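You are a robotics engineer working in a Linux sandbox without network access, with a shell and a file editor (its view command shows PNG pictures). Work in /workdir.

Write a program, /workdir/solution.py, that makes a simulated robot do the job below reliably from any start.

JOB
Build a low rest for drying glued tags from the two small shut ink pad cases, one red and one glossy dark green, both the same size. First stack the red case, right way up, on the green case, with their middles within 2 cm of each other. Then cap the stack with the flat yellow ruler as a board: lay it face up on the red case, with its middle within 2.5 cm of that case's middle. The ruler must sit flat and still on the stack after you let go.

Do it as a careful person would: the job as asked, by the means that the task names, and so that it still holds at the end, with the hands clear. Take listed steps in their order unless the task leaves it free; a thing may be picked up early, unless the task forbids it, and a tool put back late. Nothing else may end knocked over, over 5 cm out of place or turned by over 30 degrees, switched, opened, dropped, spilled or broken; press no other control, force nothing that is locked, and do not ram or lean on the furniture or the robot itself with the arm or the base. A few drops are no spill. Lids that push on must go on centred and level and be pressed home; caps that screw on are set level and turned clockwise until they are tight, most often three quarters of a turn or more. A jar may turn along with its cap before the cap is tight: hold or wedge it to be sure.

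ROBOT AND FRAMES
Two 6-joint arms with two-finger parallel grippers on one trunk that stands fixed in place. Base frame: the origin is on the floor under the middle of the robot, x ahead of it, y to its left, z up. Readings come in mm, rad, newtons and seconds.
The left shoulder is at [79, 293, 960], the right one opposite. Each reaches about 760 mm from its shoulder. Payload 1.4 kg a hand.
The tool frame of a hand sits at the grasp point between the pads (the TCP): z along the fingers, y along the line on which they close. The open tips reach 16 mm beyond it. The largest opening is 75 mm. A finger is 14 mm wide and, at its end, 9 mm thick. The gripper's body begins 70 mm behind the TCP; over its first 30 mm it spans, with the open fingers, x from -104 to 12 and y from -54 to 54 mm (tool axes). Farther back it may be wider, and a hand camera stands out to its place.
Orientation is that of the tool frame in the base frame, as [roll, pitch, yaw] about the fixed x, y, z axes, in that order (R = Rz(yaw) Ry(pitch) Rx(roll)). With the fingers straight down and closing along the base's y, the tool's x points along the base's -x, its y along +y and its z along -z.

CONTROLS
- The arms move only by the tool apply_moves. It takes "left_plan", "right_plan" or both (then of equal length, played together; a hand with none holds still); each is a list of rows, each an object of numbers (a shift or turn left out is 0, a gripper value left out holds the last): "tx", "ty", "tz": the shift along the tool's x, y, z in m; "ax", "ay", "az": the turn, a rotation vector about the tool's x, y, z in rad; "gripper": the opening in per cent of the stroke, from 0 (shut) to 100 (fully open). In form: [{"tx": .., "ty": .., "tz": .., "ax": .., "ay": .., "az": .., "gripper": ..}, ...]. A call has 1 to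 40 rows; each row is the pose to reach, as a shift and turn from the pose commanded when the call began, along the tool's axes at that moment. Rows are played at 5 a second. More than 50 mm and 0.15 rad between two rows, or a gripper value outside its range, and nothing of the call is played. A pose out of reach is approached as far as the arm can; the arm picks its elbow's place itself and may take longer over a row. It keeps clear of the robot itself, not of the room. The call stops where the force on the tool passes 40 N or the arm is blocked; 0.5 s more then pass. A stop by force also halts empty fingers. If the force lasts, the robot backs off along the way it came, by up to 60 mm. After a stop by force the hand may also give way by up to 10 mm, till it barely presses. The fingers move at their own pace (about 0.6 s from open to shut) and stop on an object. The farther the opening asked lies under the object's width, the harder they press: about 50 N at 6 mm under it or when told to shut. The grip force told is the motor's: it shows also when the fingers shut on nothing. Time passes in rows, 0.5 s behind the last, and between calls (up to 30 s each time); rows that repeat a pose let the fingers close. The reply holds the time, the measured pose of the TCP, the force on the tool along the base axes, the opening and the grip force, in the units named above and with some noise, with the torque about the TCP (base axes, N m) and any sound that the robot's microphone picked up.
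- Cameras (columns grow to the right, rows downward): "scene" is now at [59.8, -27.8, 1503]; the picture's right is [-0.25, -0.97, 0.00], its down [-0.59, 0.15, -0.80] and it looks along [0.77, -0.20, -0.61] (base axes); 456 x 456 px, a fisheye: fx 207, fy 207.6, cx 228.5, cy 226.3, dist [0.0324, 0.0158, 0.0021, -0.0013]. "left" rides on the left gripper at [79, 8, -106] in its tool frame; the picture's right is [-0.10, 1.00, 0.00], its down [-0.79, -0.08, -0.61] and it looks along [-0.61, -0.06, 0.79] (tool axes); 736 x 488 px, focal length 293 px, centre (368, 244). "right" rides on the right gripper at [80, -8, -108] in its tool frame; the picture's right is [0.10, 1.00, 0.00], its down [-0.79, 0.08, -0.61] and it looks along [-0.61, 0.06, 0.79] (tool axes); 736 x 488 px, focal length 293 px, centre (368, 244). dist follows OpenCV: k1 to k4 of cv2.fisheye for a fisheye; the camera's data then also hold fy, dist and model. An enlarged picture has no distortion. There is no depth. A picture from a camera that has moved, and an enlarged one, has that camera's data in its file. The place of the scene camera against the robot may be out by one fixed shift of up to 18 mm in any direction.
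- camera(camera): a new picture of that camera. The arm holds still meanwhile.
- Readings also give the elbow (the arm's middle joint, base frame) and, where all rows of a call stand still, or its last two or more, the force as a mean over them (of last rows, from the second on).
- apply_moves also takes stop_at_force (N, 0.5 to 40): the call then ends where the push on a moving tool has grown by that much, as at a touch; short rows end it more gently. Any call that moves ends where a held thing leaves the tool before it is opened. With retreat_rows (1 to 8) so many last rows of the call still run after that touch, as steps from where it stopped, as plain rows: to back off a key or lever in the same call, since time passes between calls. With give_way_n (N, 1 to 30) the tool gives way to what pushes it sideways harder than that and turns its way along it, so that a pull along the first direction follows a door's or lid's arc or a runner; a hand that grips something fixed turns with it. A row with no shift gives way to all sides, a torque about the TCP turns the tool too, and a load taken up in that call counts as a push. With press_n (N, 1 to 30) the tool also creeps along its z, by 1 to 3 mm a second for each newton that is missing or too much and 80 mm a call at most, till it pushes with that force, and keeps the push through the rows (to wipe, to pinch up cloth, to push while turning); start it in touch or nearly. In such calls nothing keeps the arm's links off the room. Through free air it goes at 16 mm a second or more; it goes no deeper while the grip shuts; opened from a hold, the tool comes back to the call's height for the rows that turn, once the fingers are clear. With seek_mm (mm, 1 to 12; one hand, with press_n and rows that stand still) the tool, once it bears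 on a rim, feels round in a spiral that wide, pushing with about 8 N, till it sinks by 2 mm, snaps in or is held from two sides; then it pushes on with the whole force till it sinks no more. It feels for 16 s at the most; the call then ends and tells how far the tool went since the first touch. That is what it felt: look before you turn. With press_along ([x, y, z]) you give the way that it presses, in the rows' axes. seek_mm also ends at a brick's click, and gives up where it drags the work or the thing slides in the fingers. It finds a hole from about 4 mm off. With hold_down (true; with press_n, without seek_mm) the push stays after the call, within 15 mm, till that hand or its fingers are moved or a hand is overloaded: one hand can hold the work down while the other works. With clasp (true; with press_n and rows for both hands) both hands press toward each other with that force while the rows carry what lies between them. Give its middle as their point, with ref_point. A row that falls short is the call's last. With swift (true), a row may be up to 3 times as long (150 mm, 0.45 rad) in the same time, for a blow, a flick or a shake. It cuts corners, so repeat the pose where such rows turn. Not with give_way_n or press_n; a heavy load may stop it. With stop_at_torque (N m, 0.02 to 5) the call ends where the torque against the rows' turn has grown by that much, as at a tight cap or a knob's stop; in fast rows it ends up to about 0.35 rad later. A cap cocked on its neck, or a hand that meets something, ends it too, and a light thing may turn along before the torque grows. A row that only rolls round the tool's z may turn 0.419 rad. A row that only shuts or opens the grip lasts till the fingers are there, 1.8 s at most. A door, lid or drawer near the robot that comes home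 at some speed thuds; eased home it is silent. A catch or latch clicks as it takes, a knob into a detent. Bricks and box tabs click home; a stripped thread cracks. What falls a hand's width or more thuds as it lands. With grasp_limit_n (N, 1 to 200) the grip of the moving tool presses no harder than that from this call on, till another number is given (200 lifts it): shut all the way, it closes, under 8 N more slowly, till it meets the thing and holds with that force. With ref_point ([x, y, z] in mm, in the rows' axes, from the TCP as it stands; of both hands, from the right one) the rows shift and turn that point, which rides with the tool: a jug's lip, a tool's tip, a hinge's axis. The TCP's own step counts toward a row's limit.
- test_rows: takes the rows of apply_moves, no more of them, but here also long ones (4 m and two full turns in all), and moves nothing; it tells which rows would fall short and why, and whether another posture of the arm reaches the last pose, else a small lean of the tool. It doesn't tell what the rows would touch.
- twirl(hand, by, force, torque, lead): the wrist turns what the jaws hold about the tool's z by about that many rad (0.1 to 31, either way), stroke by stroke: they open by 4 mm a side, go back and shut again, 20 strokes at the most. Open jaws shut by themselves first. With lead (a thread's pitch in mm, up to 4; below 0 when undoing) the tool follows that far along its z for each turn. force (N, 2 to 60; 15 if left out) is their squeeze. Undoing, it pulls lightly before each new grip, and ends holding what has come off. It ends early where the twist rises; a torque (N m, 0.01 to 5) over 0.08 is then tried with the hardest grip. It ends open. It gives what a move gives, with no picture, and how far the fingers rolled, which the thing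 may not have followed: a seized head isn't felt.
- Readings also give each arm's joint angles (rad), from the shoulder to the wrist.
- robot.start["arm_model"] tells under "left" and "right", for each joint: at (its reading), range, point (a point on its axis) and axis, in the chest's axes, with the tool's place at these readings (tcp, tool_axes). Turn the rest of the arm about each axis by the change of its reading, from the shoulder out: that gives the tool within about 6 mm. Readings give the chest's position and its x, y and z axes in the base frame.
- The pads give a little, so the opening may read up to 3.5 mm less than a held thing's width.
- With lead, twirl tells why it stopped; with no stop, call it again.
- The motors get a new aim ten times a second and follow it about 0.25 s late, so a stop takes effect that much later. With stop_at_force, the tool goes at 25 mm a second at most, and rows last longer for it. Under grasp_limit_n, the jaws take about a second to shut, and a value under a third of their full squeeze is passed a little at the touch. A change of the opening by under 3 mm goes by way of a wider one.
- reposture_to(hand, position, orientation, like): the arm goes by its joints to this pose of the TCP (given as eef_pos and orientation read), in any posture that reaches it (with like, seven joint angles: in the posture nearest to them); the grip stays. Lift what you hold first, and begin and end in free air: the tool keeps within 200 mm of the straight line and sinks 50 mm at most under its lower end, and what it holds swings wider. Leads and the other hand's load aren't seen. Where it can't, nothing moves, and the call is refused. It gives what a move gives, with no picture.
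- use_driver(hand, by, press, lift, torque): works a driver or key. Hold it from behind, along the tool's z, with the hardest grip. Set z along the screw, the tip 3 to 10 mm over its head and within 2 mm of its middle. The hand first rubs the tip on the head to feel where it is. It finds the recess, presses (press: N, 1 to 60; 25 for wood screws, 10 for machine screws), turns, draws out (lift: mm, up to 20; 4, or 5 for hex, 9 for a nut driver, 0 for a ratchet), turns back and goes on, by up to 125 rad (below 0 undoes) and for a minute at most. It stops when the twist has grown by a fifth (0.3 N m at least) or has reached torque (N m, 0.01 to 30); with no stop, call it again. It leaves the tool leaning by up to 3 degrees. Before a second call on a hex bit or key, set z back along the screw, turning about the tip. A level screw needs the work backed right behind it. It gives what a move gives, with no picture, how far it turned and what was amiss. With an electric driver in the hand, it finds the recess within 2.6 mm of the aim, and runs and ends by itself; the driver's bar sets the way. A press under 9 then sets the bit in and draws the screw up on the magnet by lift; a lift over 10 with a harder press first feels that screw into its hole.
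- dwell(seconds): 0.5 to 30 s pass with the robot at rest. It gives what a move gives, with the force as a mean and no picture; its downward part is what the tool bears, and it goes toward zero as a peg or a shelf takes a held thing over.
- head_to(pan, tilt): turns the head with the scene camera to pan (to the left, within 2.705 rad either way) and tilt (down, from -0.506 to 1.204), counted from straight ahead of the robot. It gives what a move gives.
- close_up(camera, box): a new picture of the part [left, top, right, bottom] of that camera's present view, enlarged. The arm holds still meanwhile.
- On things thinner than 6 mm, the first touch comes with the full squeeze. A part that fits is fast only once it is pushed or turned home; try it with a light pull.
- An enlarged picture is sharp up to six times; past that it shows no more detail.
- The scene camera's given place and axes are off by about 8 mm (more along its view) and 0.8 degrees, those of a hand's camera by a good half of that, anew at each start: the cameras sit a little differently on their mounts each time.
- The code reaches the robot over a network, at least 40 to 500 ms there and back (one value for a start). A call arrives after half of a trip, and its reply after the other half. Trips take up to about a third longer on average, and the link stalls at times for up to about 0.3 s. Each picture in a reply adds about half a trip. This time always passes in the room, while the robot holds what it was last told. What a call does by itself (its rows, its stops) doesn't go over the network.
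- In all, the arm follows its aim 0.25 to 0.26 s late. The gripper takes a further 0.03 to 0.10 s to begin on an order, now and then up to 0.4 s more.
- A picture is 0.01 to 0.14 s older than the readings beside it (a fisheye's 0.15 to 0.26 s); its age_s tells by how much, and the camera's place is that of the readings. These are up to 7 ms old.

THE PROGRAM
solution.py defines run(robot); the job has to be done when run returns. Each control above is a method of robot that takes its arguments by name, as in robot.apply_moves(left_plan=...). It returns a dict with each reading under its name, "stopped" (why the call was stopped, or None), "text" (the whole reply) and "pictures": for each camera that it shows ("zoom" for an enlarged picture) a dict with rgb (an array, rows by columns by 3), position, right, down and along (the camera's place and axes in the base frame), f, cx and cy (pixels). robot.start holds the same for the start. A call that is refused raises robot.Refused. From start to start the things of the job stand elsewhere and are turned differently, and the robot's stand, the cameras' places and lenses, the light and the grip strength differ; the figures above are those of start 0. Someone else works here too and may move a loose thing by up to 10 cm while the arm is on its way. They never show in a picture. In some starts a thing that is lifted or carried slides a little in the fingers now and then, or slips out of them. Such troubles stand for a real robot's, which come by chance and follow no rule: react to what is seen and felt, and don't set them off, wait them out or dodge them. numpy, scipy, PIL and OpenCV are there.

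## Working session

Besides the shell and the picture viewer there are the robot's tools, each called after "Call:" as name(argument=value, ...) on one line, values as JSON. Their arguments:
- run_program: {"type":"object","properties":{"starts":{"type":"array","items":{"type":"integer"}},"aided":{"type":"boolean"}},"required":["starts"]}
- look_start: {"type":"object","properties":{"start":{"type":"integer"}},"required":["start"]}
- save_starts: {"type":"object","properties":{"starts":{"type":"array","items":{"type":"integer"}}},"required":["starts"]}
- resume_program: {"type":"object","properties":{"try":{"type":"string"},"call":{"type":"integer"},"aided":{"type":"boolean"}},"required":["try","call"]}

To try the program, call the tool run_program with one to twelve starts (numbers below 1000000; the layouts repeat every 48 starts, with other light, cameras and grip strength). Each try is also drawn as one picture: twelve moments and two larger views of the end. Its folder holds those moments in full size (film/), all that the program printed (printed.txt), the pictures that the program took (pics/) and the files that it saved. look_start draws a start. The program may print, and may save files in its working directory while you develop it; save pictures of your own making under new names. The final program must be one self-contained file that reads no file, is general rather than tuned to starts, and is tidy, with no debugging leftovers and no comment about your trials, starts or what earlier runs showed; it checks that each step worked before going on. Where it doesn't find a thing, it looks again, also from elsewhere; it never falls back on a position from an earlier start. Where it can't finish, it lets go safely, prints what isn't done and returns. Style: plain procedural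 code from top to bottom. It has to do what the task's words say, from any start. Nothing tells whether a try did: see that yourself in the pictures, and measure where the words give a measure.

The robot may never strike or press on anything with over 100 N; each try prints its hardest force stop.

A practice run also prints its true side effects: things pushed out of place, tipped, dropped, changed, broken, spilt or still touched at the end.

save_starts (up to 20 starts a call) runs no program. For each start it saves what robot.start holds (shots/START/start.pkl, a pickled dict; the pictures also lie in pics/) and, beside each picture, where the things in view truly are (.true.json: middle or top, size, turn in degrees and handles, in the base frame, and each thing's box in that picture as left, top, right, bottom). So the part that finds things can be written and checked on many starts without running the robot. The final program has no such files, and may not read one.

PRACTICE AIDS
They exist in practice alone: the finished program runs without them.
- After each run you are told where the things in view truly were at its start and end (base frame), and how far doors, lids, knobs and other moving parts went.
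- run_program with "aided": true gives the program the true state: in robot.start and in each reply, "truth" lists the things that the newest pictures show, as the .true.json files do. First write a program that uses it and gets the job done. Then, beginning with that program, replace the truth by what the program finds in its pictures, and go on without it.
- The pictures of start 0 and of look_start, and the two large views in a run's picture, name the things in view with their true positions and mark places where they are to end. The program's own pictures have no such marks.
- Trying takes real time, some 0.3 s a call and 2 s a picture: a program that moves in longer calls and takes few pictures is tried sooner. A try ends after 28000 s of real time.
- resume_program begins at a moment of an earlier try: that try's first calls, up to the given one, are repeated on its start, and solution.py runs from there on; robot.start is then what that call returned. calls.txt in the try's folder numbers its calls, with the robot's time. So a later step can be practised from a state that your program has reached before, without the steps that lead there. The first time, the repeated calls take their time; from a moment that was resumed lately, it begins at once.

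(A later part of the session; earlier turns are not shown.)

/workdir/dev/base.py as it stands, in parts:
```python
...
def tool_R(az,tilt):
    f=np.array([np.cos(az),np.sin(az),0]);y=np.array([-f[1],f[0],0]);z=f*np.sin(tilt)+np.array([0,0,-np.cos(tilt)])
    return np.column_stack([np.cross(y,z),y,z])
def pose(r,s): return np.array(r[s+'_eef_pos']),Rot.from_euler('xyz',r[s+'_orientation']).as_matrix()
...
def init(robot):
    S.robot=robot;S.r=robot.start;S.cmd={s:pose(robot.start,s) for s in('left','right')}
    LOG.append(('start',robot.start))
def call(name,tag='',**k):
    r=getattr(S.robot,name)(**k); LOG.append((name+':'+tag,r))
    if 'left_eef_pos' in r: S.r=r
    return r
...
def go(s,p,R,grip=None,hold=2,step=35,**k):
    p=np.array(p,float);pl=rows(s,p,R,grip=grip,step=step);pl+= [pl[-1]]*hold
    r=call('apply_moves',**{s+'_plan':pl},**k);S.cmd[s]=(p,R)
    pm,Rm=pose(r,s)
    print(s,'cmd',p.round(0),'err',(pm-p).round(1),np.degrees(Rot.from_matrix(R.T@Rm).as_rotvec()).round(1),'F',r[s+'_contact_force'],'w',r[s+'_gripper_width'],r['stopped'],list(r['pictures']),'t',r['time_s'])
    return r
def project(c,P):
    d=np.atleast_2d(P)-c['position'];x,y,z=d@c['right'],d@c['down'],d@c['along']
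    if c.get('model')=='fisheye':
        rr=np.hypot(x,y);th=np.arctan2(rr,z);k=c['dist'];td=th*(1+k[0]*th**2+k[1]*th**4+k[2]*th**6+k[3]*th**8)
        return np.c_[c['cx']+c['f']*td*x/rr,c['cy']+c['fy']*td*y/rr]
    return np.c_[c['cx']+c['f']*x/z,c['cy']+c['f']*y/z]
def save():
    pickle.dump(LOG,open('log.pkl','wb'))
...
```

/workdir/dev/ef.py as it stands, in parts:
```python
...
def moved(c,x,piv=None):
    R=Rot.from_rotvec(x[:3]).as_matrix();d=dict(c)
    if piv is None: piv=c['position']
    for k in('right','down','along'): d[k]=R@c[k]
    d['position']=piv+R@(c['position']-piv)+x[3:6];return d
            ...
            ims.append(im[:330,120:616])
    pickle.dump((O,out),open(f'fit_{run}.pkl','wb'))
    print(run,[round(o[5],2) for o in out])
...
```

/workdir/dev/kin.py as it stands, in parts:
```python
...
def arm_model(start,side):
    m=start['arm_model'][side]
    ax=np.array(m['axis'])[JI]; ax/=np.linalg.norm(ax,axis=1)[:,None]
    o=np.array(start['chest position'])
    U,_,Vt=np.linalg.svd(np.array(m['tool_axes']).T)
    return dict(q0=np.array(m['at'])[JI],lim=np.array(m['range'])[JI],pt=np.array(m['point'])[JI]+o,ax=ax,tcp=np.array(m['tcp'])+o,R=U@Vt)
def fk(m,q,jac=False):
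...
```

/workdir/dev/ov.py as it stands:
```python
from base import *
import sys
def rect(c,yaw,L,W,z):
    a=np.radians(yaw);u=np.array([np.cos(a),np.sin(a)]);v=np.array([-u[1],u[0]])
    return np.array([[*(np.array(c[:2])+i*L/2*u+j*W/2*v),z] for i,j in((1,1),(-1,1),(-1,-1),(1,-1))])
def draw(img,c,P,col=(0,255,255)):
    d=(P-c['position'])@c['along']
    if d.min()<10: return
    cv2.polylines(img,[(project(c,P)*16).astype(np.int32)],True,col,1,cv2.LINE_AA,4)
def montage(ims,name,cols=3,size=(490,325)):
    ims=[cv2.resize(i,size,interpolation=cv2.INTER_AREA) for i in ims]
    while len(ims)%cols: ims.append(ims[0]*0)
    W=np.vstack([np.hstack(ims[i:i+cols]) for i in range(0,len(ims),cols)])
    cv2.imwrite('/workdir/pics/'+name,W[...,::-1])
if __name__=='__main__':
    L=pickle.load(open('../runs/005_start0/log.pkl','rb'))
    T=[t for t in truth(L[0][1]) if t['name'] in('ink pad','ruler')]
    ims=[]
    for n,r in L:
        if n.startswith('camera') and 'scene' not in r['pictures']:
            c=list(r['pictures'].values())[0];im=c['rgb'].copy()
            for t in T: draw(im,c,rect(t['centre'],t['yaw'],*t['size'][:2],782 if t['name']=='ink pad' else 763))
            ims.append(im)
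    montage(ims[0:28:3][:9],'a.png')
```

View /workdir/pics/a.png

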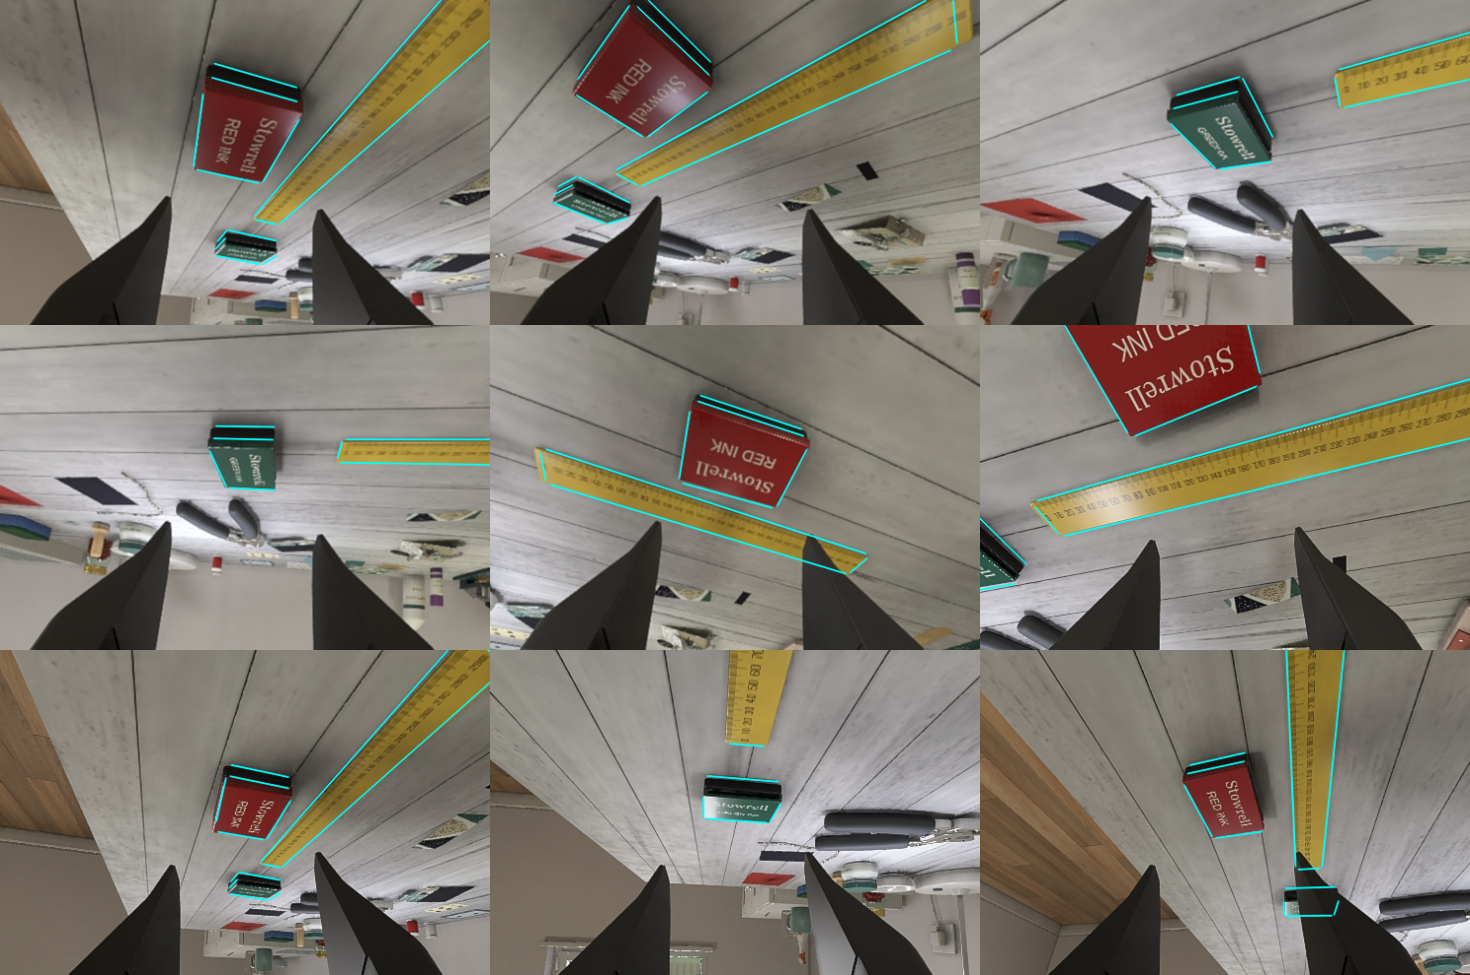

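```bash
cd /workdir/dev; cat > ba.py <<'E'
from ef import *
from scipy.sparse import lil_matrix
# per-side dims: top edge distance for sides 0..3, etc.
names=['L2','F2','B2','H','SKL','SKF','SK','BL','BW','BZ','RL','RW','RH','RH1']
d0=np.array([39.2,28.5,28.5,23,39.2,28.5,13,38,27,0.5,156,17,3,3.])
def mp(tag,t,o,d,Pold,oold):
    name,k,kind=tag;q=dict(zip(names,d))
    a=o[3];u=np.array([np.cos(a),np.sin(a),0]);v=np.array([-u[1],u[0],0]);n,tt=((u,v),(v,-u),(-u,-v),(-v,u))[k]
    a0=oold[3];u0=np.array([np.cos(a0),np.sin(a0),0]);v0=np.array([-u0[1],u0[0],0]);t0=(v0,-u0,-v0,u0)[k]
    s=(Pold-oold[:3])@t0
    if name=='ruler': dn=q['RL'] if k%2==0 else q['RW'];h=0 if kind=='foot' else (q['RH1'] if k==3 else q['RH'])
    elif kind=='top': dn=(q['L2'],q['B2'],q['L2'],q['F2'])[k];h=q['H']
    elif kind=='skirt': dn=q['SKL'] if k%2==0 else q['SKF'];h=q['SK']
    else: dn=q['BL'] if k%2==0 else q['BW'];h=q['BZ']
    return o[:3]+n*dn+s[:,None]*tt+[0,0,h]
runs=sys.argv[1:];data=[pickle.load(open(f'fit_{r}.pkl','rb')) for r in runs]
views=[(i,v) for i,(O,out) in enumerate(data) for v in out]
on=['red','green','ruler'];nd=len(d0);no=9*len(runs)
x0=np.r_[d0,np.zeros(no),np.concatenate([v[3] for _,v in views])]
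def Os(x,i): return {k:data[i][0][k]+np.insert(x[nd+9*i+3*j:nd+9*i+3*j+3],2,0) for j,k in enumerate(on)}
def vres(x,j):
    i,v=views[j];O=Os(x,i);xc=x[nd+no+6*j:nd+no+6*j+6];r=[]
    cc={}
    for c,m in v[4]:
        if id(c) not in cc: cc[id(c)]=moved(c,xc)
        P=mp(m['tag'],m['t'],O[m['tag'][0]],x[:nd],m['P'],data[i][0][m['tag'][0]])
        r.append((((project(cc[id(c)],P)-m['u'])@m['n'])/max(1,c['f']/500))[::3])
    return np.concatenate(r+[xc[:3]/0.1,xc[3:]/15])
sd=np.array([2]*10+[0.1,1,1,1])
def res(x): return np.concatenate([vres(x,j) for j in range(len(views))]+[(x[:nd]-d0)/sd,x[nd:nd+no]/np.tile([.5,.5,.008],3*len(runs))])
ln=[len(vres(x0,j)) for j in range(len(views))];Sp=lil_matrix((sum(ln)+nd+no,len(x0)));a=0
for j,l in enumerate(ln):
    Sp[a:a+l,:nd]=1;i=views[j][0];Sp[a:a+l,nd+9*i:nd+9*i+9]=1;Sp[a:a+l,nd+no+6*j:nd+no+6*j+6]=1;a+=l
for k in range(nd+no): Sp[a+k,k]=1
from scipy.optimize._numdiff import approx_derivative,group_columns
g=group_columns(Sp);x=x0.copy()
for it in range(10):
    r=res(x);J=approx_derivative(res,x,method='2-point',abs_step=1e-5,sparsity=(Sp,g)).toarray();w=1/(1+(r/0.6)**2);w[-nd-no:]=1
    x=x-np.linalg.solve(J.T@(J*w[:,None])+1e-6*np.eye(len(x)),J.T@(w*r))
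print(np.median(abs(res(x))),dict(zip(names,x[:nd].round(2).tolist())),x[nd:nd+no].round(3))
np.set_printoptions(suppress=True,linewidth=200)
rows_=[]
for j,(i,v) in enumerate(views):
    side,last,c=v[:3];xc=x[nd+no+6*j:nd+no+6*j+6];p,R=pose(last,side)
    dp=c['position']+xc[3:]+Rot.from_rotvec(xc[:3]).apply(p-c['position'])-p
    e=np.median(abs(vres(x,j)));nobj=len({m['tag'][0] for _,m in v[4]})
    rows_.append((i,side,last,xc,dp,e,nobj))
    if i==0:print(i,side[0],np.array(last[side+'_joint angles'])[[0,1,3,4,5,6]].round(2),'rot base',np.degrees(xc[:3]).round(1),'tool',np.degrees(R.T@xc[:3]).round(1),'dp',dp.round(0),'%.2f'%e,nobj)
pickle.dump((rows_,[Os(x,i) for i in range(len(runs))]),open('ba.pkl','wb'))
E
time python3 ba.py 005_start0 005_start12
```

```text
0.2928149476154807 {'L2': 38.44, 'F2': 27.6, 'B2': 27.69, 'H': 18.64, 'SKL': 38.82, 'SKF': 28.05, 'SK': 10.86, 'BL': 38.17, 'BW': 27.37, 'BZ': 0.78, 'RL': 155.96, 'RW': 16.71, 'RH': 1.86, 'RH1': 1.81} [-0.152 -0.18  -0.004  0.445  0.    -0.011 -0.183  0.115 -0.002 -0.389
  0.225 -0.005  0.412 -0.146 -0.001 -0.025 -0.123  0.001]
0 r [0.81 1.2  0.48 1.33 2.08 1.33] rot base [-1.1 -2.2  0.6] tool [-0.5 -2.4 -0.4] dp [-5.  6.  4.] 0.39 3
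0 r [0.5  0.86 1.18 0.42 1.93 0.4 ] rot base [-1.4 -1.4 -0.5] tool [ 1.3 -1.4 -0.6] dp [-9.  5.  5.] 0.24 2
0 r [0.47 0.96 0.96 0.53 1.87 0.35] rot base [-1.5 -1.4 -0.6] tool [ 1.5 -1.4 -0.6] dp [-9.  6.  6.] 0.28 2
0 r [0.86 1.08 0.64 1.   1.97 0.74] rot base [-1.2 -2.   0.2] tool [ 1.  -2.  -0.8] dp [-8.  4.  4.] 0.28 3
0 r [0.9  0.59 1.67 0.34 2.1  0.7 ] rot base [-1.4 -1.8 -0.5] tool [ 1.4 -1.7 -0.6] dp [-8.  4.  6.] 0.36 3
0 r [0.82 0.94 1.12 0.45 1.96 0.48] rot base [-1.3 -1.9 -0.3] tool [ 1.5 -1.6 -0.9] dp [-9.  4.  4.] 0.33 3
0 r [0.39 1.09 0.7  0.7  1.66 0.11] rot base [-1.7 -1.1 -0.5] tool [ 1.8 -0.7 -0.8] dp [-8.  4.  5.] 0.21 2
0 r [0.37 0.66 1.23 0.62 1.59 0.02] rot base [-1.8 -1.1 -0.2] tool [ 1.8 -0.5 -1. ] dp [-8.  3.  7.] 0.26 3
0 r [0.83 0.58 1.39 0.61 1.78 0.34] rot base [-1.4 -1.7 -0. ] tool [ 1.6 -0.9 -1.1] dp [-7.  2.  7.] 0.28 3
0 r [ 0.27  0.74  1.31  0.37  1.36 -0.23] rot base [-2.  -1.  -0.7] tool [ 2.1  0.2 -0.9] dp [-7.  1.  5.] 0.21 3
0 r [ 0.65  0.42  1.8   0.32  1.5  -0.1 ] rot base [-1.7 -2.  -0.4] tool [ 2.3 -0.2 -1.2] dp [-6.  0.  6.] 0.26 3
0 r [ 0.49 -0.2   2.34  0.26  1.33 -0.27] rot base [-1.7 -1.8 -0.5] tool [ 2.2  0.1 -1.4] dp [-6. -2.  7.] 0.25 3
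0 r [ 0.67  1.15  0.48  1.24  1.46 -0.38] rot base [-2.  -2.5 -0.1] tool [ 3.   0.5 -0.8] dp [-4.  2.  4.] 0.24 3
0 r [ 0.41  0.5   1.56  0.57  1.07 -0.7 ] rot base [-2.1 -2.1 -0.4] tool [ 2.3  1.4 -1.4] dp [-5. -1.  3.] 0.34 3
0 l [0.39 0.83 0.81 1.46 1.44 1.85] rot base [-0.5  1.4  8. ] tool [-0.2  0.5 -8.2] dp [ 3.  2. 10.] 0.28 3
0 l [0.37 1.1  0.67 1.24 1.71 0.85] rot base [-2.  -0.   7.7] tool [ 0.3  0.9 -7.9] dp [-8. -3.  7.] 0.26 3
0 l [0.65 0.42 1.44 0.99 1.74 0.52] rot base [-2.4  0.8  7.4] tool [-0.1  0.5 -7.8] dp [-14.   2.   2.] 0.26 3
0 l [0.64 0.69 1.13 0.68 1.79 0.3 ] rot base [-4.5  2.3  5.3] tool [ 0.6  1.  -7.3] dp [-18.   4.  -1.] 0.27 2
0 l [0.56 0.23 2.09 0.18 1.6  0.04] rot base [-3.3  3.2  6.1] tool [-0.1  1.2 -7.5] dp [-24.   7.   5.] 0.47 3
0 l [ 0.37  0.6   1.23  1.04  1.53 -0.16] rot base [-2.4  1.6  7.3] tool [ 0.7  0.1 -7.8] dp [-16.   6.   6.] 0.26 3
0 l [ 0.54  0.65  1.29  0.89  1.56 -0.02] rot base [-2.1  1.8  7.4] tool [ 0.4  0.4 -7.9] dp [-15.   9.   5.] 0.32 3
0 l [ 0.42  0.84  1.14  0.41  1.36 -0.22] rot base [-3.7  4.2  4.9] tool [ 0.5  0.7 -7.4] dp [-18.  10.  -1.] 0.35 2
0 l [ 0.32  0.74  1.2   0.53  1.22 -0.41] rot base [-3.9  4.3  5.5] tool [ 0.5 -0.1 -8. ] dp [-16.  11.  -4.] 0.20 3
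0 l [ 0.33  1.03  0.77  0.67  1.18 -0.46] rot base [-3.5  4.9  5.3] tool [ 0.6  0.2 -8. ] dp [-15.  16.  -1.] 0.13 2
0 l [ 0.44  0.5   1.49  0.81  1.34 -0.56] rot base [-1.8  3.3  7.3] tool [ 0.5  0.1 -8.2] dp [-14.  15.   4.] 0.26 3
0 l [ 0.1   0.4   1.62  0.8   1.13 -0.91] rot base [-2.7  4.   6.6] tool [ 0.8 -0.6 -8.1] dp [-14.  14.   4.] 0.24 3
0 l [ 0.1   0.72  1.07  0.84  0.95 -0.83] rot base [-3.5  5.6  5.2] tool [ 1.  -0.5 -8.3] dp [-14.  17.   2.] 0.25 3
0 l [ 0.36  0.95  0.62  1.44  1.45 -0.8 ] rot base [-0.8  1.8  7.9] tool [ 0.6  0.  -8.2] dp [-11.  13.   8.] 0.26 3
real	0m28.622s
user	0m29.994s
sys	0m0.299s
```

```bash
cd /workdir/dev; cat > em.py <<'E'
from ef import *
import kin
np.set_printoptions(suppress=True,linewidth=200,precision=2)
rows_,_=pickle.load(open('ba.pkl','rb'))
runs=['005_start0','005_start12']
for i,run in enumerate(runs):
  st=pickle.load(open(f'../runs/{run}/log.pkl','rb'))[0][1]
  for side in('right','left'):
    m=kin.arm_model(st,side);R_=[r for r in rows_ if r[0]==i and r[1]==side]
    A=[];b=[];G=[]
    for _,_,last,xc,dp,e,nobj in R_:
        q=np.array(last[side+'_joint angles'])[kin.JI];p,R,J,P=kin.fk(m,q,True)
        # lever arms for gravity: wrist mass
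        cm=p-110*R[:,2]-44*R[:,0]
        tau=np.array([np.cross(cm-P[k],[0,0,-1.])@J[3:,k] for k in range(6)])/1000
        camp=R@np.array([79,0,-106.])
        Mt=np.zeros((6,6));Mt[:3,:3]=R;Mt[3:,3:]=R;Mt[:3,3:]=np.cross(R.T,-camp).T
        A.append(np.hstack([J,Mt,J*tau]));b.append(np.r_[dp,xc[:3]])
    A=np.array(A);b=np.array(b);W=np.array([1,1,1,250,250,250.])
    for nm,sd in(('joint',[.06]*6+[1e-6]*12),('joint+mount',[.06]*6+[3]*3+[.006]*3+[1e-6]*6),('+grav',[.06]*6+[3]*3+[.006]*3+[.1]*6)):
        sd=np.array(sd);AA=(A*W[None,:,None]).reshape(-1,18);bb=(b*W).ravel()
        x=np.linalg.solve(AA.T@AA+np.diag(1/sd**2),AA.T@bb);r=b-A@x
        print(run,side,nm,'q',np.degrees(x[:6]),'mount',x[6:9],np.degrees(x[9:12]),'g',np.degrees(x[12:]),'rms',r[:,:3].std(0),np.degrees(r[:,3:]).std(0))
E
python3 em.py
```

```text
005_start0 right joint q [ 1.48 -1.33  1.3  -0.27  2.82  0.24] mount [ 0.  0. -0.] [ 0.  0. -0.] g [ 0.  0.  0.  0.  0. -0.] rms [1.22 2.29 3.06] [0.18 0.36 0.21]
005_start0 right joint+mount q [ 1.1  -0.1   0.37 -0.77  2.34 -0.03] mount [ 1.95  2.04 -7.67] [ 0.38  0.04 -0.06] g [ 0.  0. -0.  0.  0. -0.] rms [0.68 1.28 1.66] [0.21 0.22 0.2 ]
005_start0 right +grav q [ 1.18 -2.02  2.77 -0.99  2.51  0.05] mount [ 2.9   1.74 -4.63] [ 0.27  0.1  -0.05] g [ 0.    2.89 -7.33  8.57  2.88 -0.  ] rms [0.64 1.29 1.  ] [0.21 0.2  0.2 ]
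005_start0 left joint q [-1.07 -3.11  4.34 -0.41 -0.96  6.88] mount [ 0. -0. -0.] [0. 0. 0.] g [ 0.  0.  0.  0.  0. -0.] rms [4.61 6.18 4.34] [0.27 0.31 0.23]
005_start0 left joint+mount q [-0.69 -0.48  2.02 -0.83 -0.68  7.12] mount [  7.19   0.26 -14.03] [ 0.15 -0.14 -0.08] g [ 0.  0.  0.  0. -0. -0.] rms [1.31 1.65 1.92] [0.31 0.22 0.22]
005_start0 left +grav q [-0.71 -1.35  2.6  -0.9  -0.71  7.09] mount [  7.21   0.2  -13.04] [ 0.13 -0.14 -0.08] g [ 0.    1.52 -1.78  3.45  0.8  -0.  ] rms [1.37 1.68 1.8 ] [0.32 0.2  0.22]
005_start12 right joint q [ 2.64 -2.35  2.72 -2.61  4.   -2.72] mount [ 0.  0. -0.] [ 0.  0. -0.] g [ 0.  0. -0. -0.  0.  0.] rms [2.27 4.21 2.42] [0.38 0.72 0.18]
005_start12 right joint+mount q [ 2.22 -1.31  1.27 -2.39  3.08 -3.01] mount [ 5.    2.3  -4.14] [ 1.02 -0.07 -0.09] g [ 0.  0. -0.  0.  0.  0.] rms [1.52 2.75 2.28] [0.31 0.3  0.15]
005_start12 right +grav q [ 2.24 -2.34  2.32 -2.41  3.13 -2.98] mount [ 5.08  2.32 -2.86] [ 0.99 -0.18 -0.1 ] g [ 0.    1.92 -3.64  5.19  7.33  0.  ] rms [1.5  2.76 2.17] [0.32 0.29 0.14]
005_start12 left joint q [-0.86  4.55 -4.48  3.35 -0.54  0.64] mount [-0.  0.  0.] [ 0. -0. -0.] g [ 0. -0. -0. -0. -0.  0.] rms [ 4.08 11.2   4.56] [0.58 0.79 0.46]
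005_start12 left joint+mount q [-0.95  1.48 -0.64  2.44 -0.17  0.54] mount [-11.01   3.55  12.72] [ 0.71  0.28 -0.11] g [ 0. -0.  0.  0. -0.  0.] rms [3.89 2.92 1.97] [0.53 0.69 0.43]
005_start12 left +grav q [-0.95  2.36 -1.64  2.67 -0.19  0.49] mount [-9.65  3.67 15.23] [ 0.6   0.16 -0.11] g [ 0.   -1.81  0.9  12.56 -6.64  0.  ] rms [3.39 2.72 1.73] [0.53 0.66 0.44]
```

```bash
cd /workdir/dev; sed -i 's/A.append(np.hstack(\[J,Mt,J\*tau\]))/A.append(np.hstack([J,Mt,np.eye(6)]))/; s/for nm,sd in((.*/for nm,sd in(("base",[.06]*6+[3]*3+[.006]*3+[30]*3+[1e-6]*3),("base+tool",[.06]*6+[30]*3+[.006]*3+[30]*3+[1e-6]*3)):/; s/np.degrees(x\[12:\])/x[12:15]/' em.py; python3 em.py
cat > t.py <<'E'
from ov import *
ims=[]
for s in (0,1,2,3):
    st=pickle.load(open(f'../shots/{s}/start.pkl','rb'))
    for side in('left','right'):
        c=st['pictures'][side];p,R=pose(st,side);w=st[side+'_gripper_width']/2
        print(s,side,(R.T@(c['position']-p)).round(1),(R.T@c['along']).round(3),(R.T@c['right']).round(3),c['f'])
        if s>1: continue
        im=cv2.resize(c['rgb'],None,fx=3,fy=3,interpolation=cv2.INTER_CUBIC);im=(255*(im/255.)**0.6).astype(np.uint8)
        for sg in(-1,1):
            P=np.array([[7,sg*w,-20],[7,sg*w,16],[-7,sg*w,16],[-7,sg*w,-20]])@R.T+p
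            u=(project(c,P)+0.5)*3-0.5
            cv2.polylines(im,[u.astype(np.int32)],False,(0,255,0),1)
        ims.append(im[170*3:320*3,240*3:500*3])
montage(ims,'a.png',2,(780,450))
E
python3 t.py
```

```text
005_start0 right base q [ 0.78  0.48  0.03 -1.31  2.45 -0.32] mount [ 0.79  1.8  -4.85] [ 0.14  0.3  -0.05] g [-6.75  0.24  4.38] rms [0.7  0.75 1.02] [0.16 0.19 0.2 ]
005_start0 right base+tool q [ 0.8   0.49 -0.23 -1.05  2.44 -0.35] mount [-0.84  2.24 -7.38] [ 0.17  0.3  -0.  ] g [-6.44 -0.25  0.34] rms [0.66 0.75 1.01] [0.16 0.19 0.2 ]
005_start0 left base q [-0.35  0.62  1.49 -1.57 -0.67  7.45] mount [  6.94  -0.36 -11.04] [ 0.03 -0.01 -0.06] g [-3.76  5.88  8.08] rms [1.29 1.38 1.65] [0.33 0.2  0.22]
005_start0 left base+tool q [-0.33  0.52  1.38 -1.36 -0.66  7.45] mount [  6.68  -0.17 -12.77] [ 0.03 -0.01 -0.07] g [-3.15  5.36  5.3 ] rms [1.2  1.39 1.67] [0.33 0.2  0.22]
005_start12 right base q [ 1.1  -0.51 -0.47 -1.75  3.14 -4.  ] mount [ 1.61  1.43 -5.71] [ 0.46  0.16 -0.08] g [-11.33   6.06  -4.75] rms [0.71 0.77 2.02] [0.28 0.3  0.15]
005_start12 right base+tool q [ 1.16 -0.48 -0.74 -1.51  3.14 -3.99] mount [ 0.26  1.71 -8.21] [ 0.49  0.16 -0.04] g [-11.06   5.32  -8.46] rms [0.68 0.74 2.02] [0.28 0.3  0.15]
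005_start12 left base q [ 0.68 -0.22 -0.54  4.13 -0.25  1.97] mount [-10.29   0.31   9.41] [-0.17  0.23 -0.03] g [ 15.6    9.81 -14.21] rms [2.81 2.51 2.02] [0.57 0.64 0.43]
005_start12 left base+tool q [ 0.65 -0.15 -0.5   4.   -0.25  1.96] mount [-10.22   0.38  10.25] [-0.15  0.24 -0.02] g [ 15.07   9.95 -12.76] rms [2.85 2.49 1.97] [0.57 0.64 0.43]
0 left [  77.3    7.4 -107.4] [-0.61  -0.059  0.79 ] [-0.097  0.995 -0.001] 292.7
0 right [  78.8   -7.9 -107.1] [-0.609  0.061  0.791] [ 0.099  0.995 -0.001] 292.7
1 left [  79.5    8.8 -108.8] [-0.609 -0.058  0.791] [-0.097  0.995 -0.001] 292.7
1 right [  79.5   -7.1 -107.1] [-0.608  0.061  0.791] [ 0.098  0.995 -0.001] 292.7
2 left [  78.8    9.3 -109. ] [-0.61  -0.059  0.79 ] [-0.096  0.995  0.001] 292.7
2 right [  79.5   -6.8 -106.8] [-0.61   0.061  0.79 ] [0.099 0.995 0.   ] 292.7
3 left [  78.7    6.2 -106.6] [-0.611 -0.06   0.789] [-0.098  0.995 -0.001] 292.7
3 right [  79.9   -8.7 -107. ] [-0.611  0.059  0.79 ] [0.098 0.995 0.001] 292.7
```

View /workdir/pics/a.png

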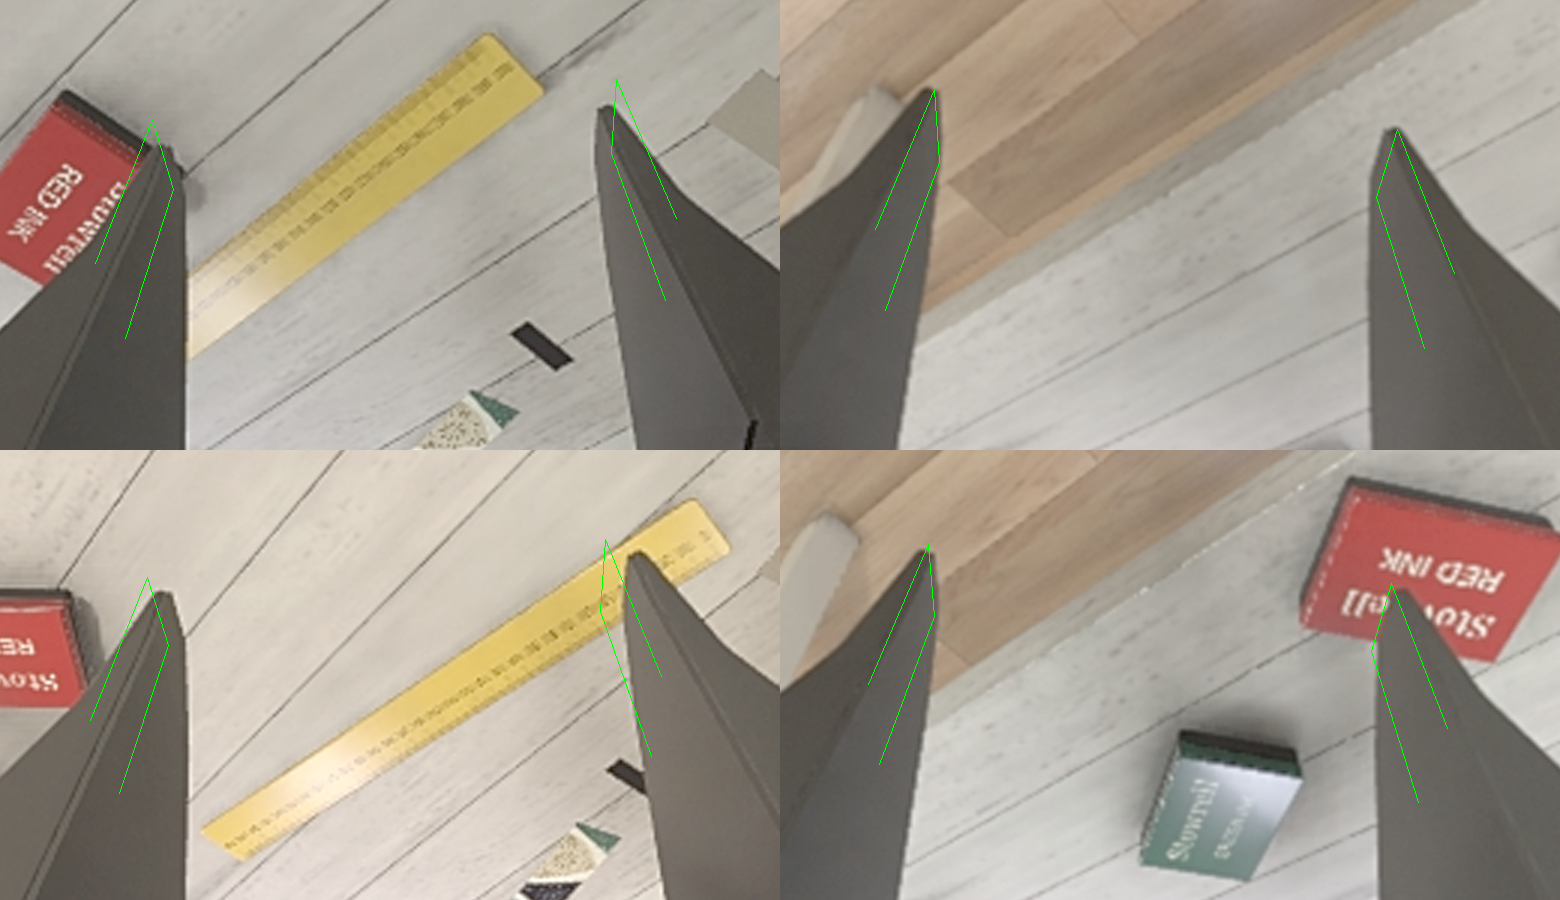

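```bash
cd /workdir/dev; cat > ba2.py <<'E'
from ef import *
import kin
src=open('ba.py').read();exec(src[src.index('names='):src.index('runs=')])
np.set_printoptions(suppress=True,linewidth=200,precision=2)
d=np.array([38.44,27.6,27.69,18.64,38.82,28.05,10.86,38.17,27.37,0.78,155.96,16.71,1.86,1.81])
_,OO=pickle.load(open('ba.pkl','rb'))
for i,run in enumerate(['005_start0','005_start12']):
  O0,out=pickle.load(open(f'fit_{run}.pkl','rb'));st=pickle.load(open(f'../runs/{run}/log.pkl','rb'))[0][1]
  for side in('right','left'):
    m=kin.arm_model(st,side);V=[v for v in out if v[0]==side]
    pre=[]
    for v in V:
        last,c=v[1],v[2];q=np.array(last[side+'_joint angles'])[kin.JI];p,R=pose(last,side);pf,Rf=kin.fk(m,q)
        P=np.vstack([mp(e['tag'],0,OO[i][e['tag'][0]],d,e['P'],O0[e['tag'][0]]) for _,e in v[4]])
        xy=np.vstack([(e['u']-[cc['cx'],cc['cy']])/cc['f'] for cc,e in v[4]]);n=np.vstack([np.tile(e['n'],(len(e['u']),1)) for cc,e in v[4]])
        pre.append((q,Rf.T@(c['position']-pf),Rf.T@np.column_stack([c['right'],c['down'],c['along']]),P,xy,n))
    def res(x,sd):
        r=[]
        for q,cp,cR,P,xy,n in pre:
            p,R=kin.fk(m,q+x[:6]);C=p+R@(cp+x[6:9])+x[12:15];Rc=R@Rot.from_rotvec(x[9:12]).as_matrix()@cR
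            X=(P-C)@Rc;u=X[:,:2]/X[:,2:];u=u*(1+x[15]+x[16]*(u**2).sum(1,keepdims=True))
            r.append((((u-xy)*n).sum(1)*293)[::2])
        return np.concatenate(r+[3*x/sd])
    for nm,sd in (('none',[.06]*6+[10]*3+[.008]*3+[10]*3+[1e-6,1e-6]),('f',[.06]*6+[10]*3+[.008]*3+[10]*3+[.05,1e-6]),('f,k',[.06]*6+[10]*3+[.008]*3+[10]*3+[.05,.05])):
        sd=np.array(sd);x=np.zeros(17)
        for fs in(5,1): x=least_squares(res,x,args=(sd,),x_scale=sd,loss='soft_l1',f_scale=fs).x
        print(run,side,nm,'q',np.degrees(x[:6]),'mount',x[6:9],np.degrees(x[9:12]),'base',x[12:15],'f,k %',100*x[15:],'med %.2f'%np.median(abs(res(x,sd))))
E
python3 ba2.py
```

```text
005_start0 right none q [ 0.98  0.47 -0.05 -0.95  2.02 -0.19] mount [ 1.99  3.2  -7.5 ] [ 0.57 -0.01 -0.06] base [-1.88 -1.99  2.9 ] f,k % [-0. -0.] med 0.56
005_start0 right f q [ 0.99  0.48 -0.08 -0.94  2.02 -0.2 ] mount [ 1.63  3.12 -6.77] [ 0.55 -0.06 -0.06] base [-1.85 -2.09  2.8 ] f,k % [-0.43 -0.  ] med 0.57
005_start0 right f,k q [ 1.    0.48 -0.07 -0.95  2.03 -0.19] mount [ 1.52  3.04 -6.39] [ 0.54 -0.07 -0.06] base [-1.83 -2.06  2.85] f,k % [-0.49 -0.21] med 0.57
005_start0 left none q [ 0.16  0.42  0.04  0.53 -1.22  8.11] mount [ 11.05   1.96 -12.3 ] [ 0.27 -0.52 -0.06] base [ 4.56 11.06 -0.28] f,k % [-0.  0.] med 0.60
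005_start0 left f q [ 0.16  0.42  0.07  0.5  -1.22  8.1 ] mount [ 10.58   1.96 -11.39] [ 0.28 -0.55 -0.06] base [ 4.59 11.05 -0.03] f,k % [-0.42  0.  ] med 0.60
005_start0 left f,k q [ 0.16  0.43  0.07  0.5  -1.22  8.1 ] mount [ 10.58   1.96 -11.41] [ 0.28 -0.55 -0.06] base [ 4.59 11.05 -0.02] f,k % [-0.42  0.01] med 0.60
005_start12 right none q [ 1.47  0.57 -0.22 -2.71  3.11 -3.8 ] mount [ 2.73  1.98 -6.94] [ 0.4  -0.22 -0.06] base [-8.45  1.91  2.96] f,k % [0. 0.] med 0.56
005_start12 right f q [ 1.46  0.56 -0.22 -2.7   3.11 -3.8 ] mount [ 2.86  1.99 -7.41] [ 0.41 -0.2  -0.06] base [-8.45  1.93  2.81] f,k % [0.21 0.  ] med 0.56
005_start12 right f,k q [ 1.46  0.56 -0.22 -2.69  3.1  -3.79] mount [ 2.97  2.03 -7.54] [ 0.41 -0.2  -0.06] base [-8.43  1.94  2.78] f,k % [0.22 0.12] med 0.57
005_start12 left none q [ 0.11  0.22  0.03  3.67 -1.01  1.48] mount [-6.55 -0.09 12.05] [ 0.29 -0.41  0.  ] base [19.3   7.97 -6.52] f,k % [-0.  0.] med 0.71
005_start12 left f q [ 0.12  0.23  0.1   3.59 -1.03  1.48] mount [-6.91 -0.13 12.95] [ 0.29 -0.44  0.  ] base [19.35  8.13 -5.95] f,k % [-0.43  0.  ] med 0.71
005_start12 left f,k q [ 0.11  0.22  0.03  3.67 -1.01  1.48] mount [-6.43  0.06 12.19] [ 0.3  -0.42  0.  ] base [19.27  7.91 -6.24] f,k % [-0.27  0.39] med 0.71
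```

```bash
cd /workdir/dev; sed -i "s/^    print(s,'cmd'/    if 0: print(s,'cmd'/" base.py; cat > e3.py <<'E'
def run(robot):
    init(robot)
    for s,p,az in(('left',[330,250,850],0.0),('right',[560,-50,860],0.5)):
        R=tool_R(az,0.0) if s=='left' else tool_R(az,0.25)
        if s=='right': go('left',[300,430,1020],tool_R(0.3,0),grip=100)
        go(s,p,R)
        for g in(100,74,45,10):
            go(s,p,R,grip=g,hold=6)
            call('camera',camera=s)
            call('close_up',camera=s,box=[248,160,488,320])
    save()
E
cat base.py e3.py > ../solution.py
```

```text
(no output)
```

Call:
run_program(starts=[12])

```text
start 12: the program ran to its end; ended at 29 s after 27 calls; force stops 0; side effects: none; picture: runs/006_start12/film.png
truly, at the start (base frame, mm): ink pad middle [496.0, -15.0, 768.0], turned -109.0 degrees; ink pad middle [659.0, -119.0, 768.0], turned 56.0 degrees; ruler middle [480.0, 90.0, 761.0], turned 37.0 degrees; red ink pad lid middle [494.0, -14.0, 778.0], turned to -0.0 degrees (shut 0.0, open 150.0); black card strip middle [564.0, 317.0, 760.0]; card scrap middle [445.0, 396.0, 760.0], turned -31.0 degrees; green ink pad lid middle [661.0, -120.0, 778.0], turned to -0.0 degrees (shut 0.0, open 150.0); patterned paper strip middle [637.0, 280.0, 761.0]; white chenille tie middle [663.0, 418.0, 763.0]
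truly, at the end (base frame, mm): ink pad middle [496.0, -15.0, 768.0], turned -109.0 degrees; ink pad middle [659.0, -119.0, 768.0], turned 56.0 degrees; ruler middle [480.0, 90.0, 761.0], turned 37.0 degrees; red ink pad lid middle [494.0, -14.0, 778.0], turned to -0.0 degrees (shut 0.0, open 150.0); green ink pad lid middle [661.0, -120.0, 778.0], turned to -0.0 degrees (shut 0.0, open 150.0); gift tag middle [336.0, 506.0, 760.0], turned 53.0 degrees; gift tag middle [276.0, 559.0, 760.0], turned 40.0 degrees; card scrap middle [445.0, 396.0, 760.0], turned -31.0 degrees; journal card middle [421.0, 576.0, 760.0], turned -49.0 degrees; journal card middle [357.0, 647.0, 760.0], turned -40.0 degrees; corner rounder lever middle [552.0, 545.0, 809.0], turned to -0.0 degrees (shut 0.0, open 16.0); corner rounder punch middle [559.0, 552.0, 791.0], slid to -0.0 (shut 0.0, open 7.0); corner rounder middle [541.0, 534.0, 783.0], turned -45.0 degrees; patterned paper strip middle [637.0, 280.0, 761.0]; black card strip middle [564.0, 317.0, 760.0]; rubber stamp middle [502.0, 665.0, 773.0], turned -41.0 degrees
truly, parts that move: red ink pad lid turns from 0 (shut) to 150 (open) degrees: -0 at the start, -0 to -0 on the way, -0 at the end; green ink pad lid turns from 0 (shut) to 150 (open) degrees: -0 at the start, -0 to -0 on the way, -0 at the end; corner rounder lever turns from 0 (shut) to 16 (open) degrees: -0 at the start, -0 to -0 on the way, -0 at the end; corner rounder punch slides from 0 (shut) to 7 (open) mm: -0 at the start, -0 to -0 on the way, -0 at the end; finished flipbook cover turns from 0 (shut) to 160 (open) degrees: -0 at the start, -0 to -0 on the way, -0 at the end
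```

```bash
cd /workdir/dev; cat > t.py <<'E'
from ov import *
L=pickle.load(open('../runs/006_start12/log.pkl','rb'));ims=[]
for n,r in L:
    if n.startswith('apply'): last=r
    if n.startswith('close'):
        print(last['left_gripper_width'],last['right_gripper_width'],end='; ')
        ims.append((255*(r['pictures']['zoom']['rgb']/255.)**0.6).astype(np.uint8))
montage([ims[i] for i in(0,2,4,7)],'a.png',2,(736,488))
E
python3 t.py
```

```text
75.1 74.7; 56.0 74.7; 34.0 74.7; 8.0 74.7; 74.9 74.7; 74.9 56.1; 74.9 34.1; 74.9 7.8; 
```

View /workdir/pics/a.png

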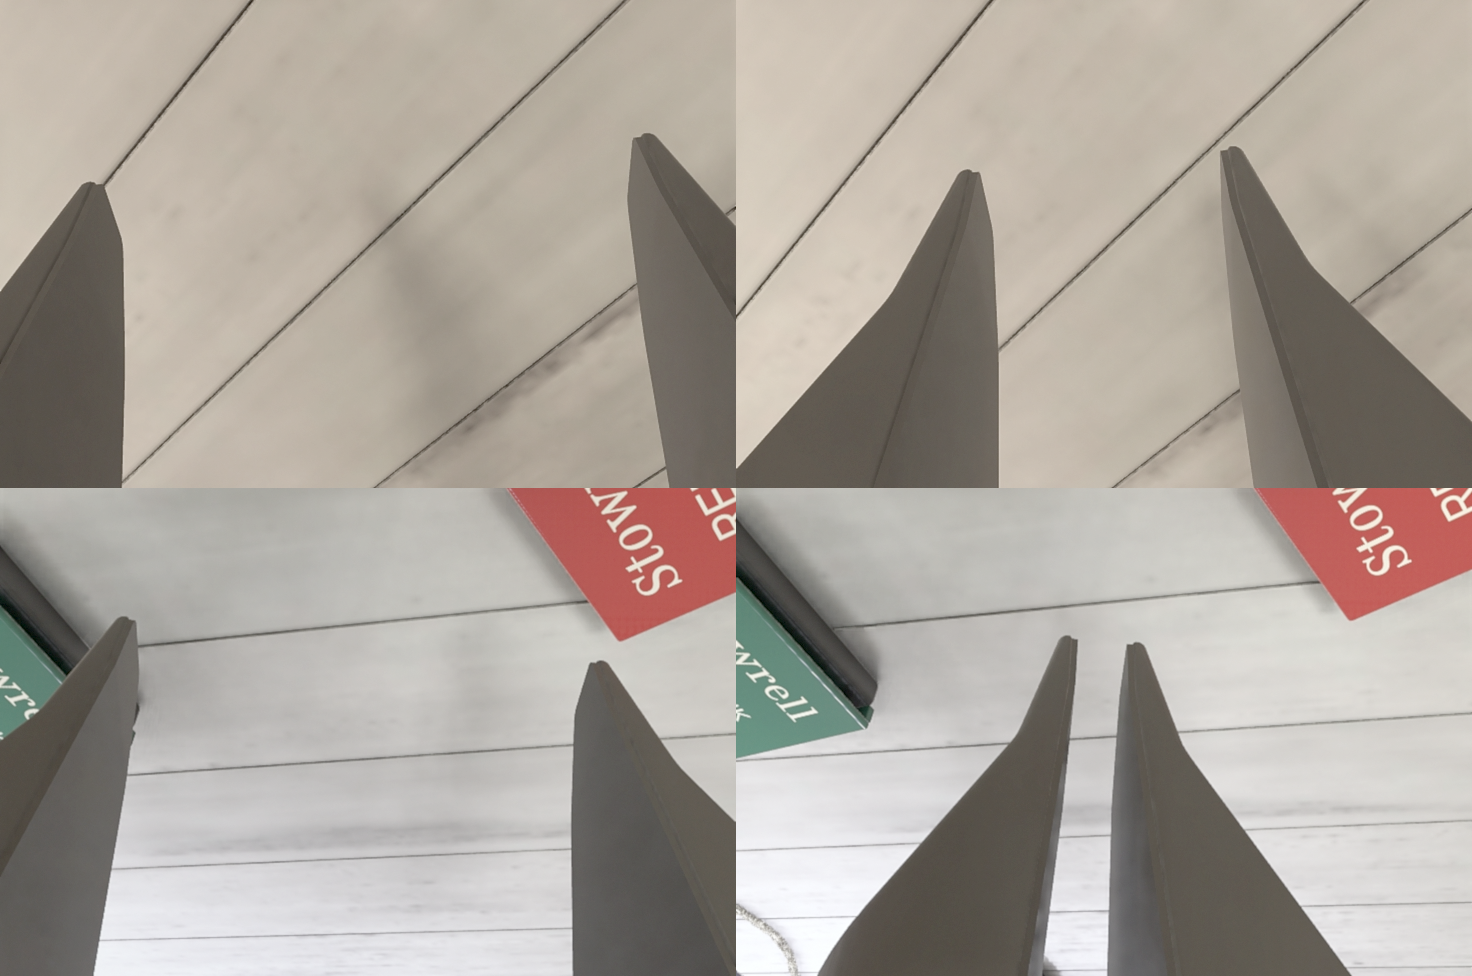

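```bash
cd /workdir/dev; cat > fm.py <<'E'
from ef import *
np.set_printoptions(suppress=True,linewidth=200,precision=2)
def toolcam(r,side,c):
    p,R=pose(r,side);d=dict(c);d['position']=R.T@(c['position']-p)
    for k in('right','down','along'):d[k]=R.T@c[k]
    return d
L=pickle.load(open('../runs/006_start12/log.pkl','rb'));V=[]
for n,r in L:
    if n.startswith('apply'): last=r
    if n.startswith('close'):
        s='left' if len(V)<4 else 'right';V.append((s,last[s+'_gripper_width'],toolcam(last,s,r['pictures']['zoom'])))
m0={'left':np.r_[np.radians([.29,-.41,0]),-6.5,0,12],'right':np.r_[np.radians([.4,-.22,0]),2.7,2,-7]}
picks={'A':[(0,-1,104,185),(0,1,633,139),(2,-1,244,173),(2,1,485,151),(4,-1,135,134),(4,1,590,175)],'B':[(0,-1,122,243),(0,1,627,200),(2,-1,256,232),(4,1,575,228)],
'T':[(0,-1,84,185),(0,1,655,137),(2,-1,222,175),(2,1,505,150),(7,-1,323,151),(7,1,406,158)],'K':[(2,-1,154,296),(2,1,574,265),(7,-1,278,255),(7,1,447,260),(4,1,680,279)]}
def P3(p,w,sg): return np.array([p[0],sg*(w/2+p[1]),p[2]])
def res(x):
    r=[];mm={'left':x[12:18],'right':x[18:24]}
    for i,k in enumerate('ABTK'):
        for v,sg,a,b in picks[k]:
            s,w,c=V[v];r+=list(project(moved(c,mm[s]),P3(x[3*i:3*i+3],w,sg))[0]-[a,b])
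    return np.r_[r,(x[12:24]-np.r_[m0['left'],m0['right']])/np.tile([.002]*3+[3]*3,2)]
s=least_squares(res,np.r_[[5,0,16,-5,0,16,5,3,16,5,8,0],m0['left'],m0['right']]);x=s.x
print(x[:12].reshape(4,3),x[15:18],x[21:],abs(s.fun).max())
A,B,T,K=x[:12].reshape(4,3);mm={'left':x[12:18],'right':x[18:24]}
def bp(c,u,y):
    d=c['along']+c['right']*(u[0]-c['cx'])/c['f']+c['down']*(u[1]-c['cy'])/c['f'];return c['position']+d*(y-c['position'][1])/d[1]
c=moved(V[0][2],mm['left'])
for u in((124,300),(124.5,380),(122,480)):print(bp(c,u,-V[0][1]/2))
pickle.dump((V,mm),open('fm.pkl','wb'))
E
python3 fm.py
```

```text
[[  6.77   0.28  11.89]
 [ -3.52   0.23  11.32]
 [  7.44   3.    10.99]
 [  7.1    7.98 -15.22]] [-6.82  1.25 12.28] [ 3.02  2.51 -7.28] 5.638365873218419
[ -9.07 -37.55   4.43]
[-16.74 -37.55  -4.67]
[-24.91 -37.55 -16.36]
```

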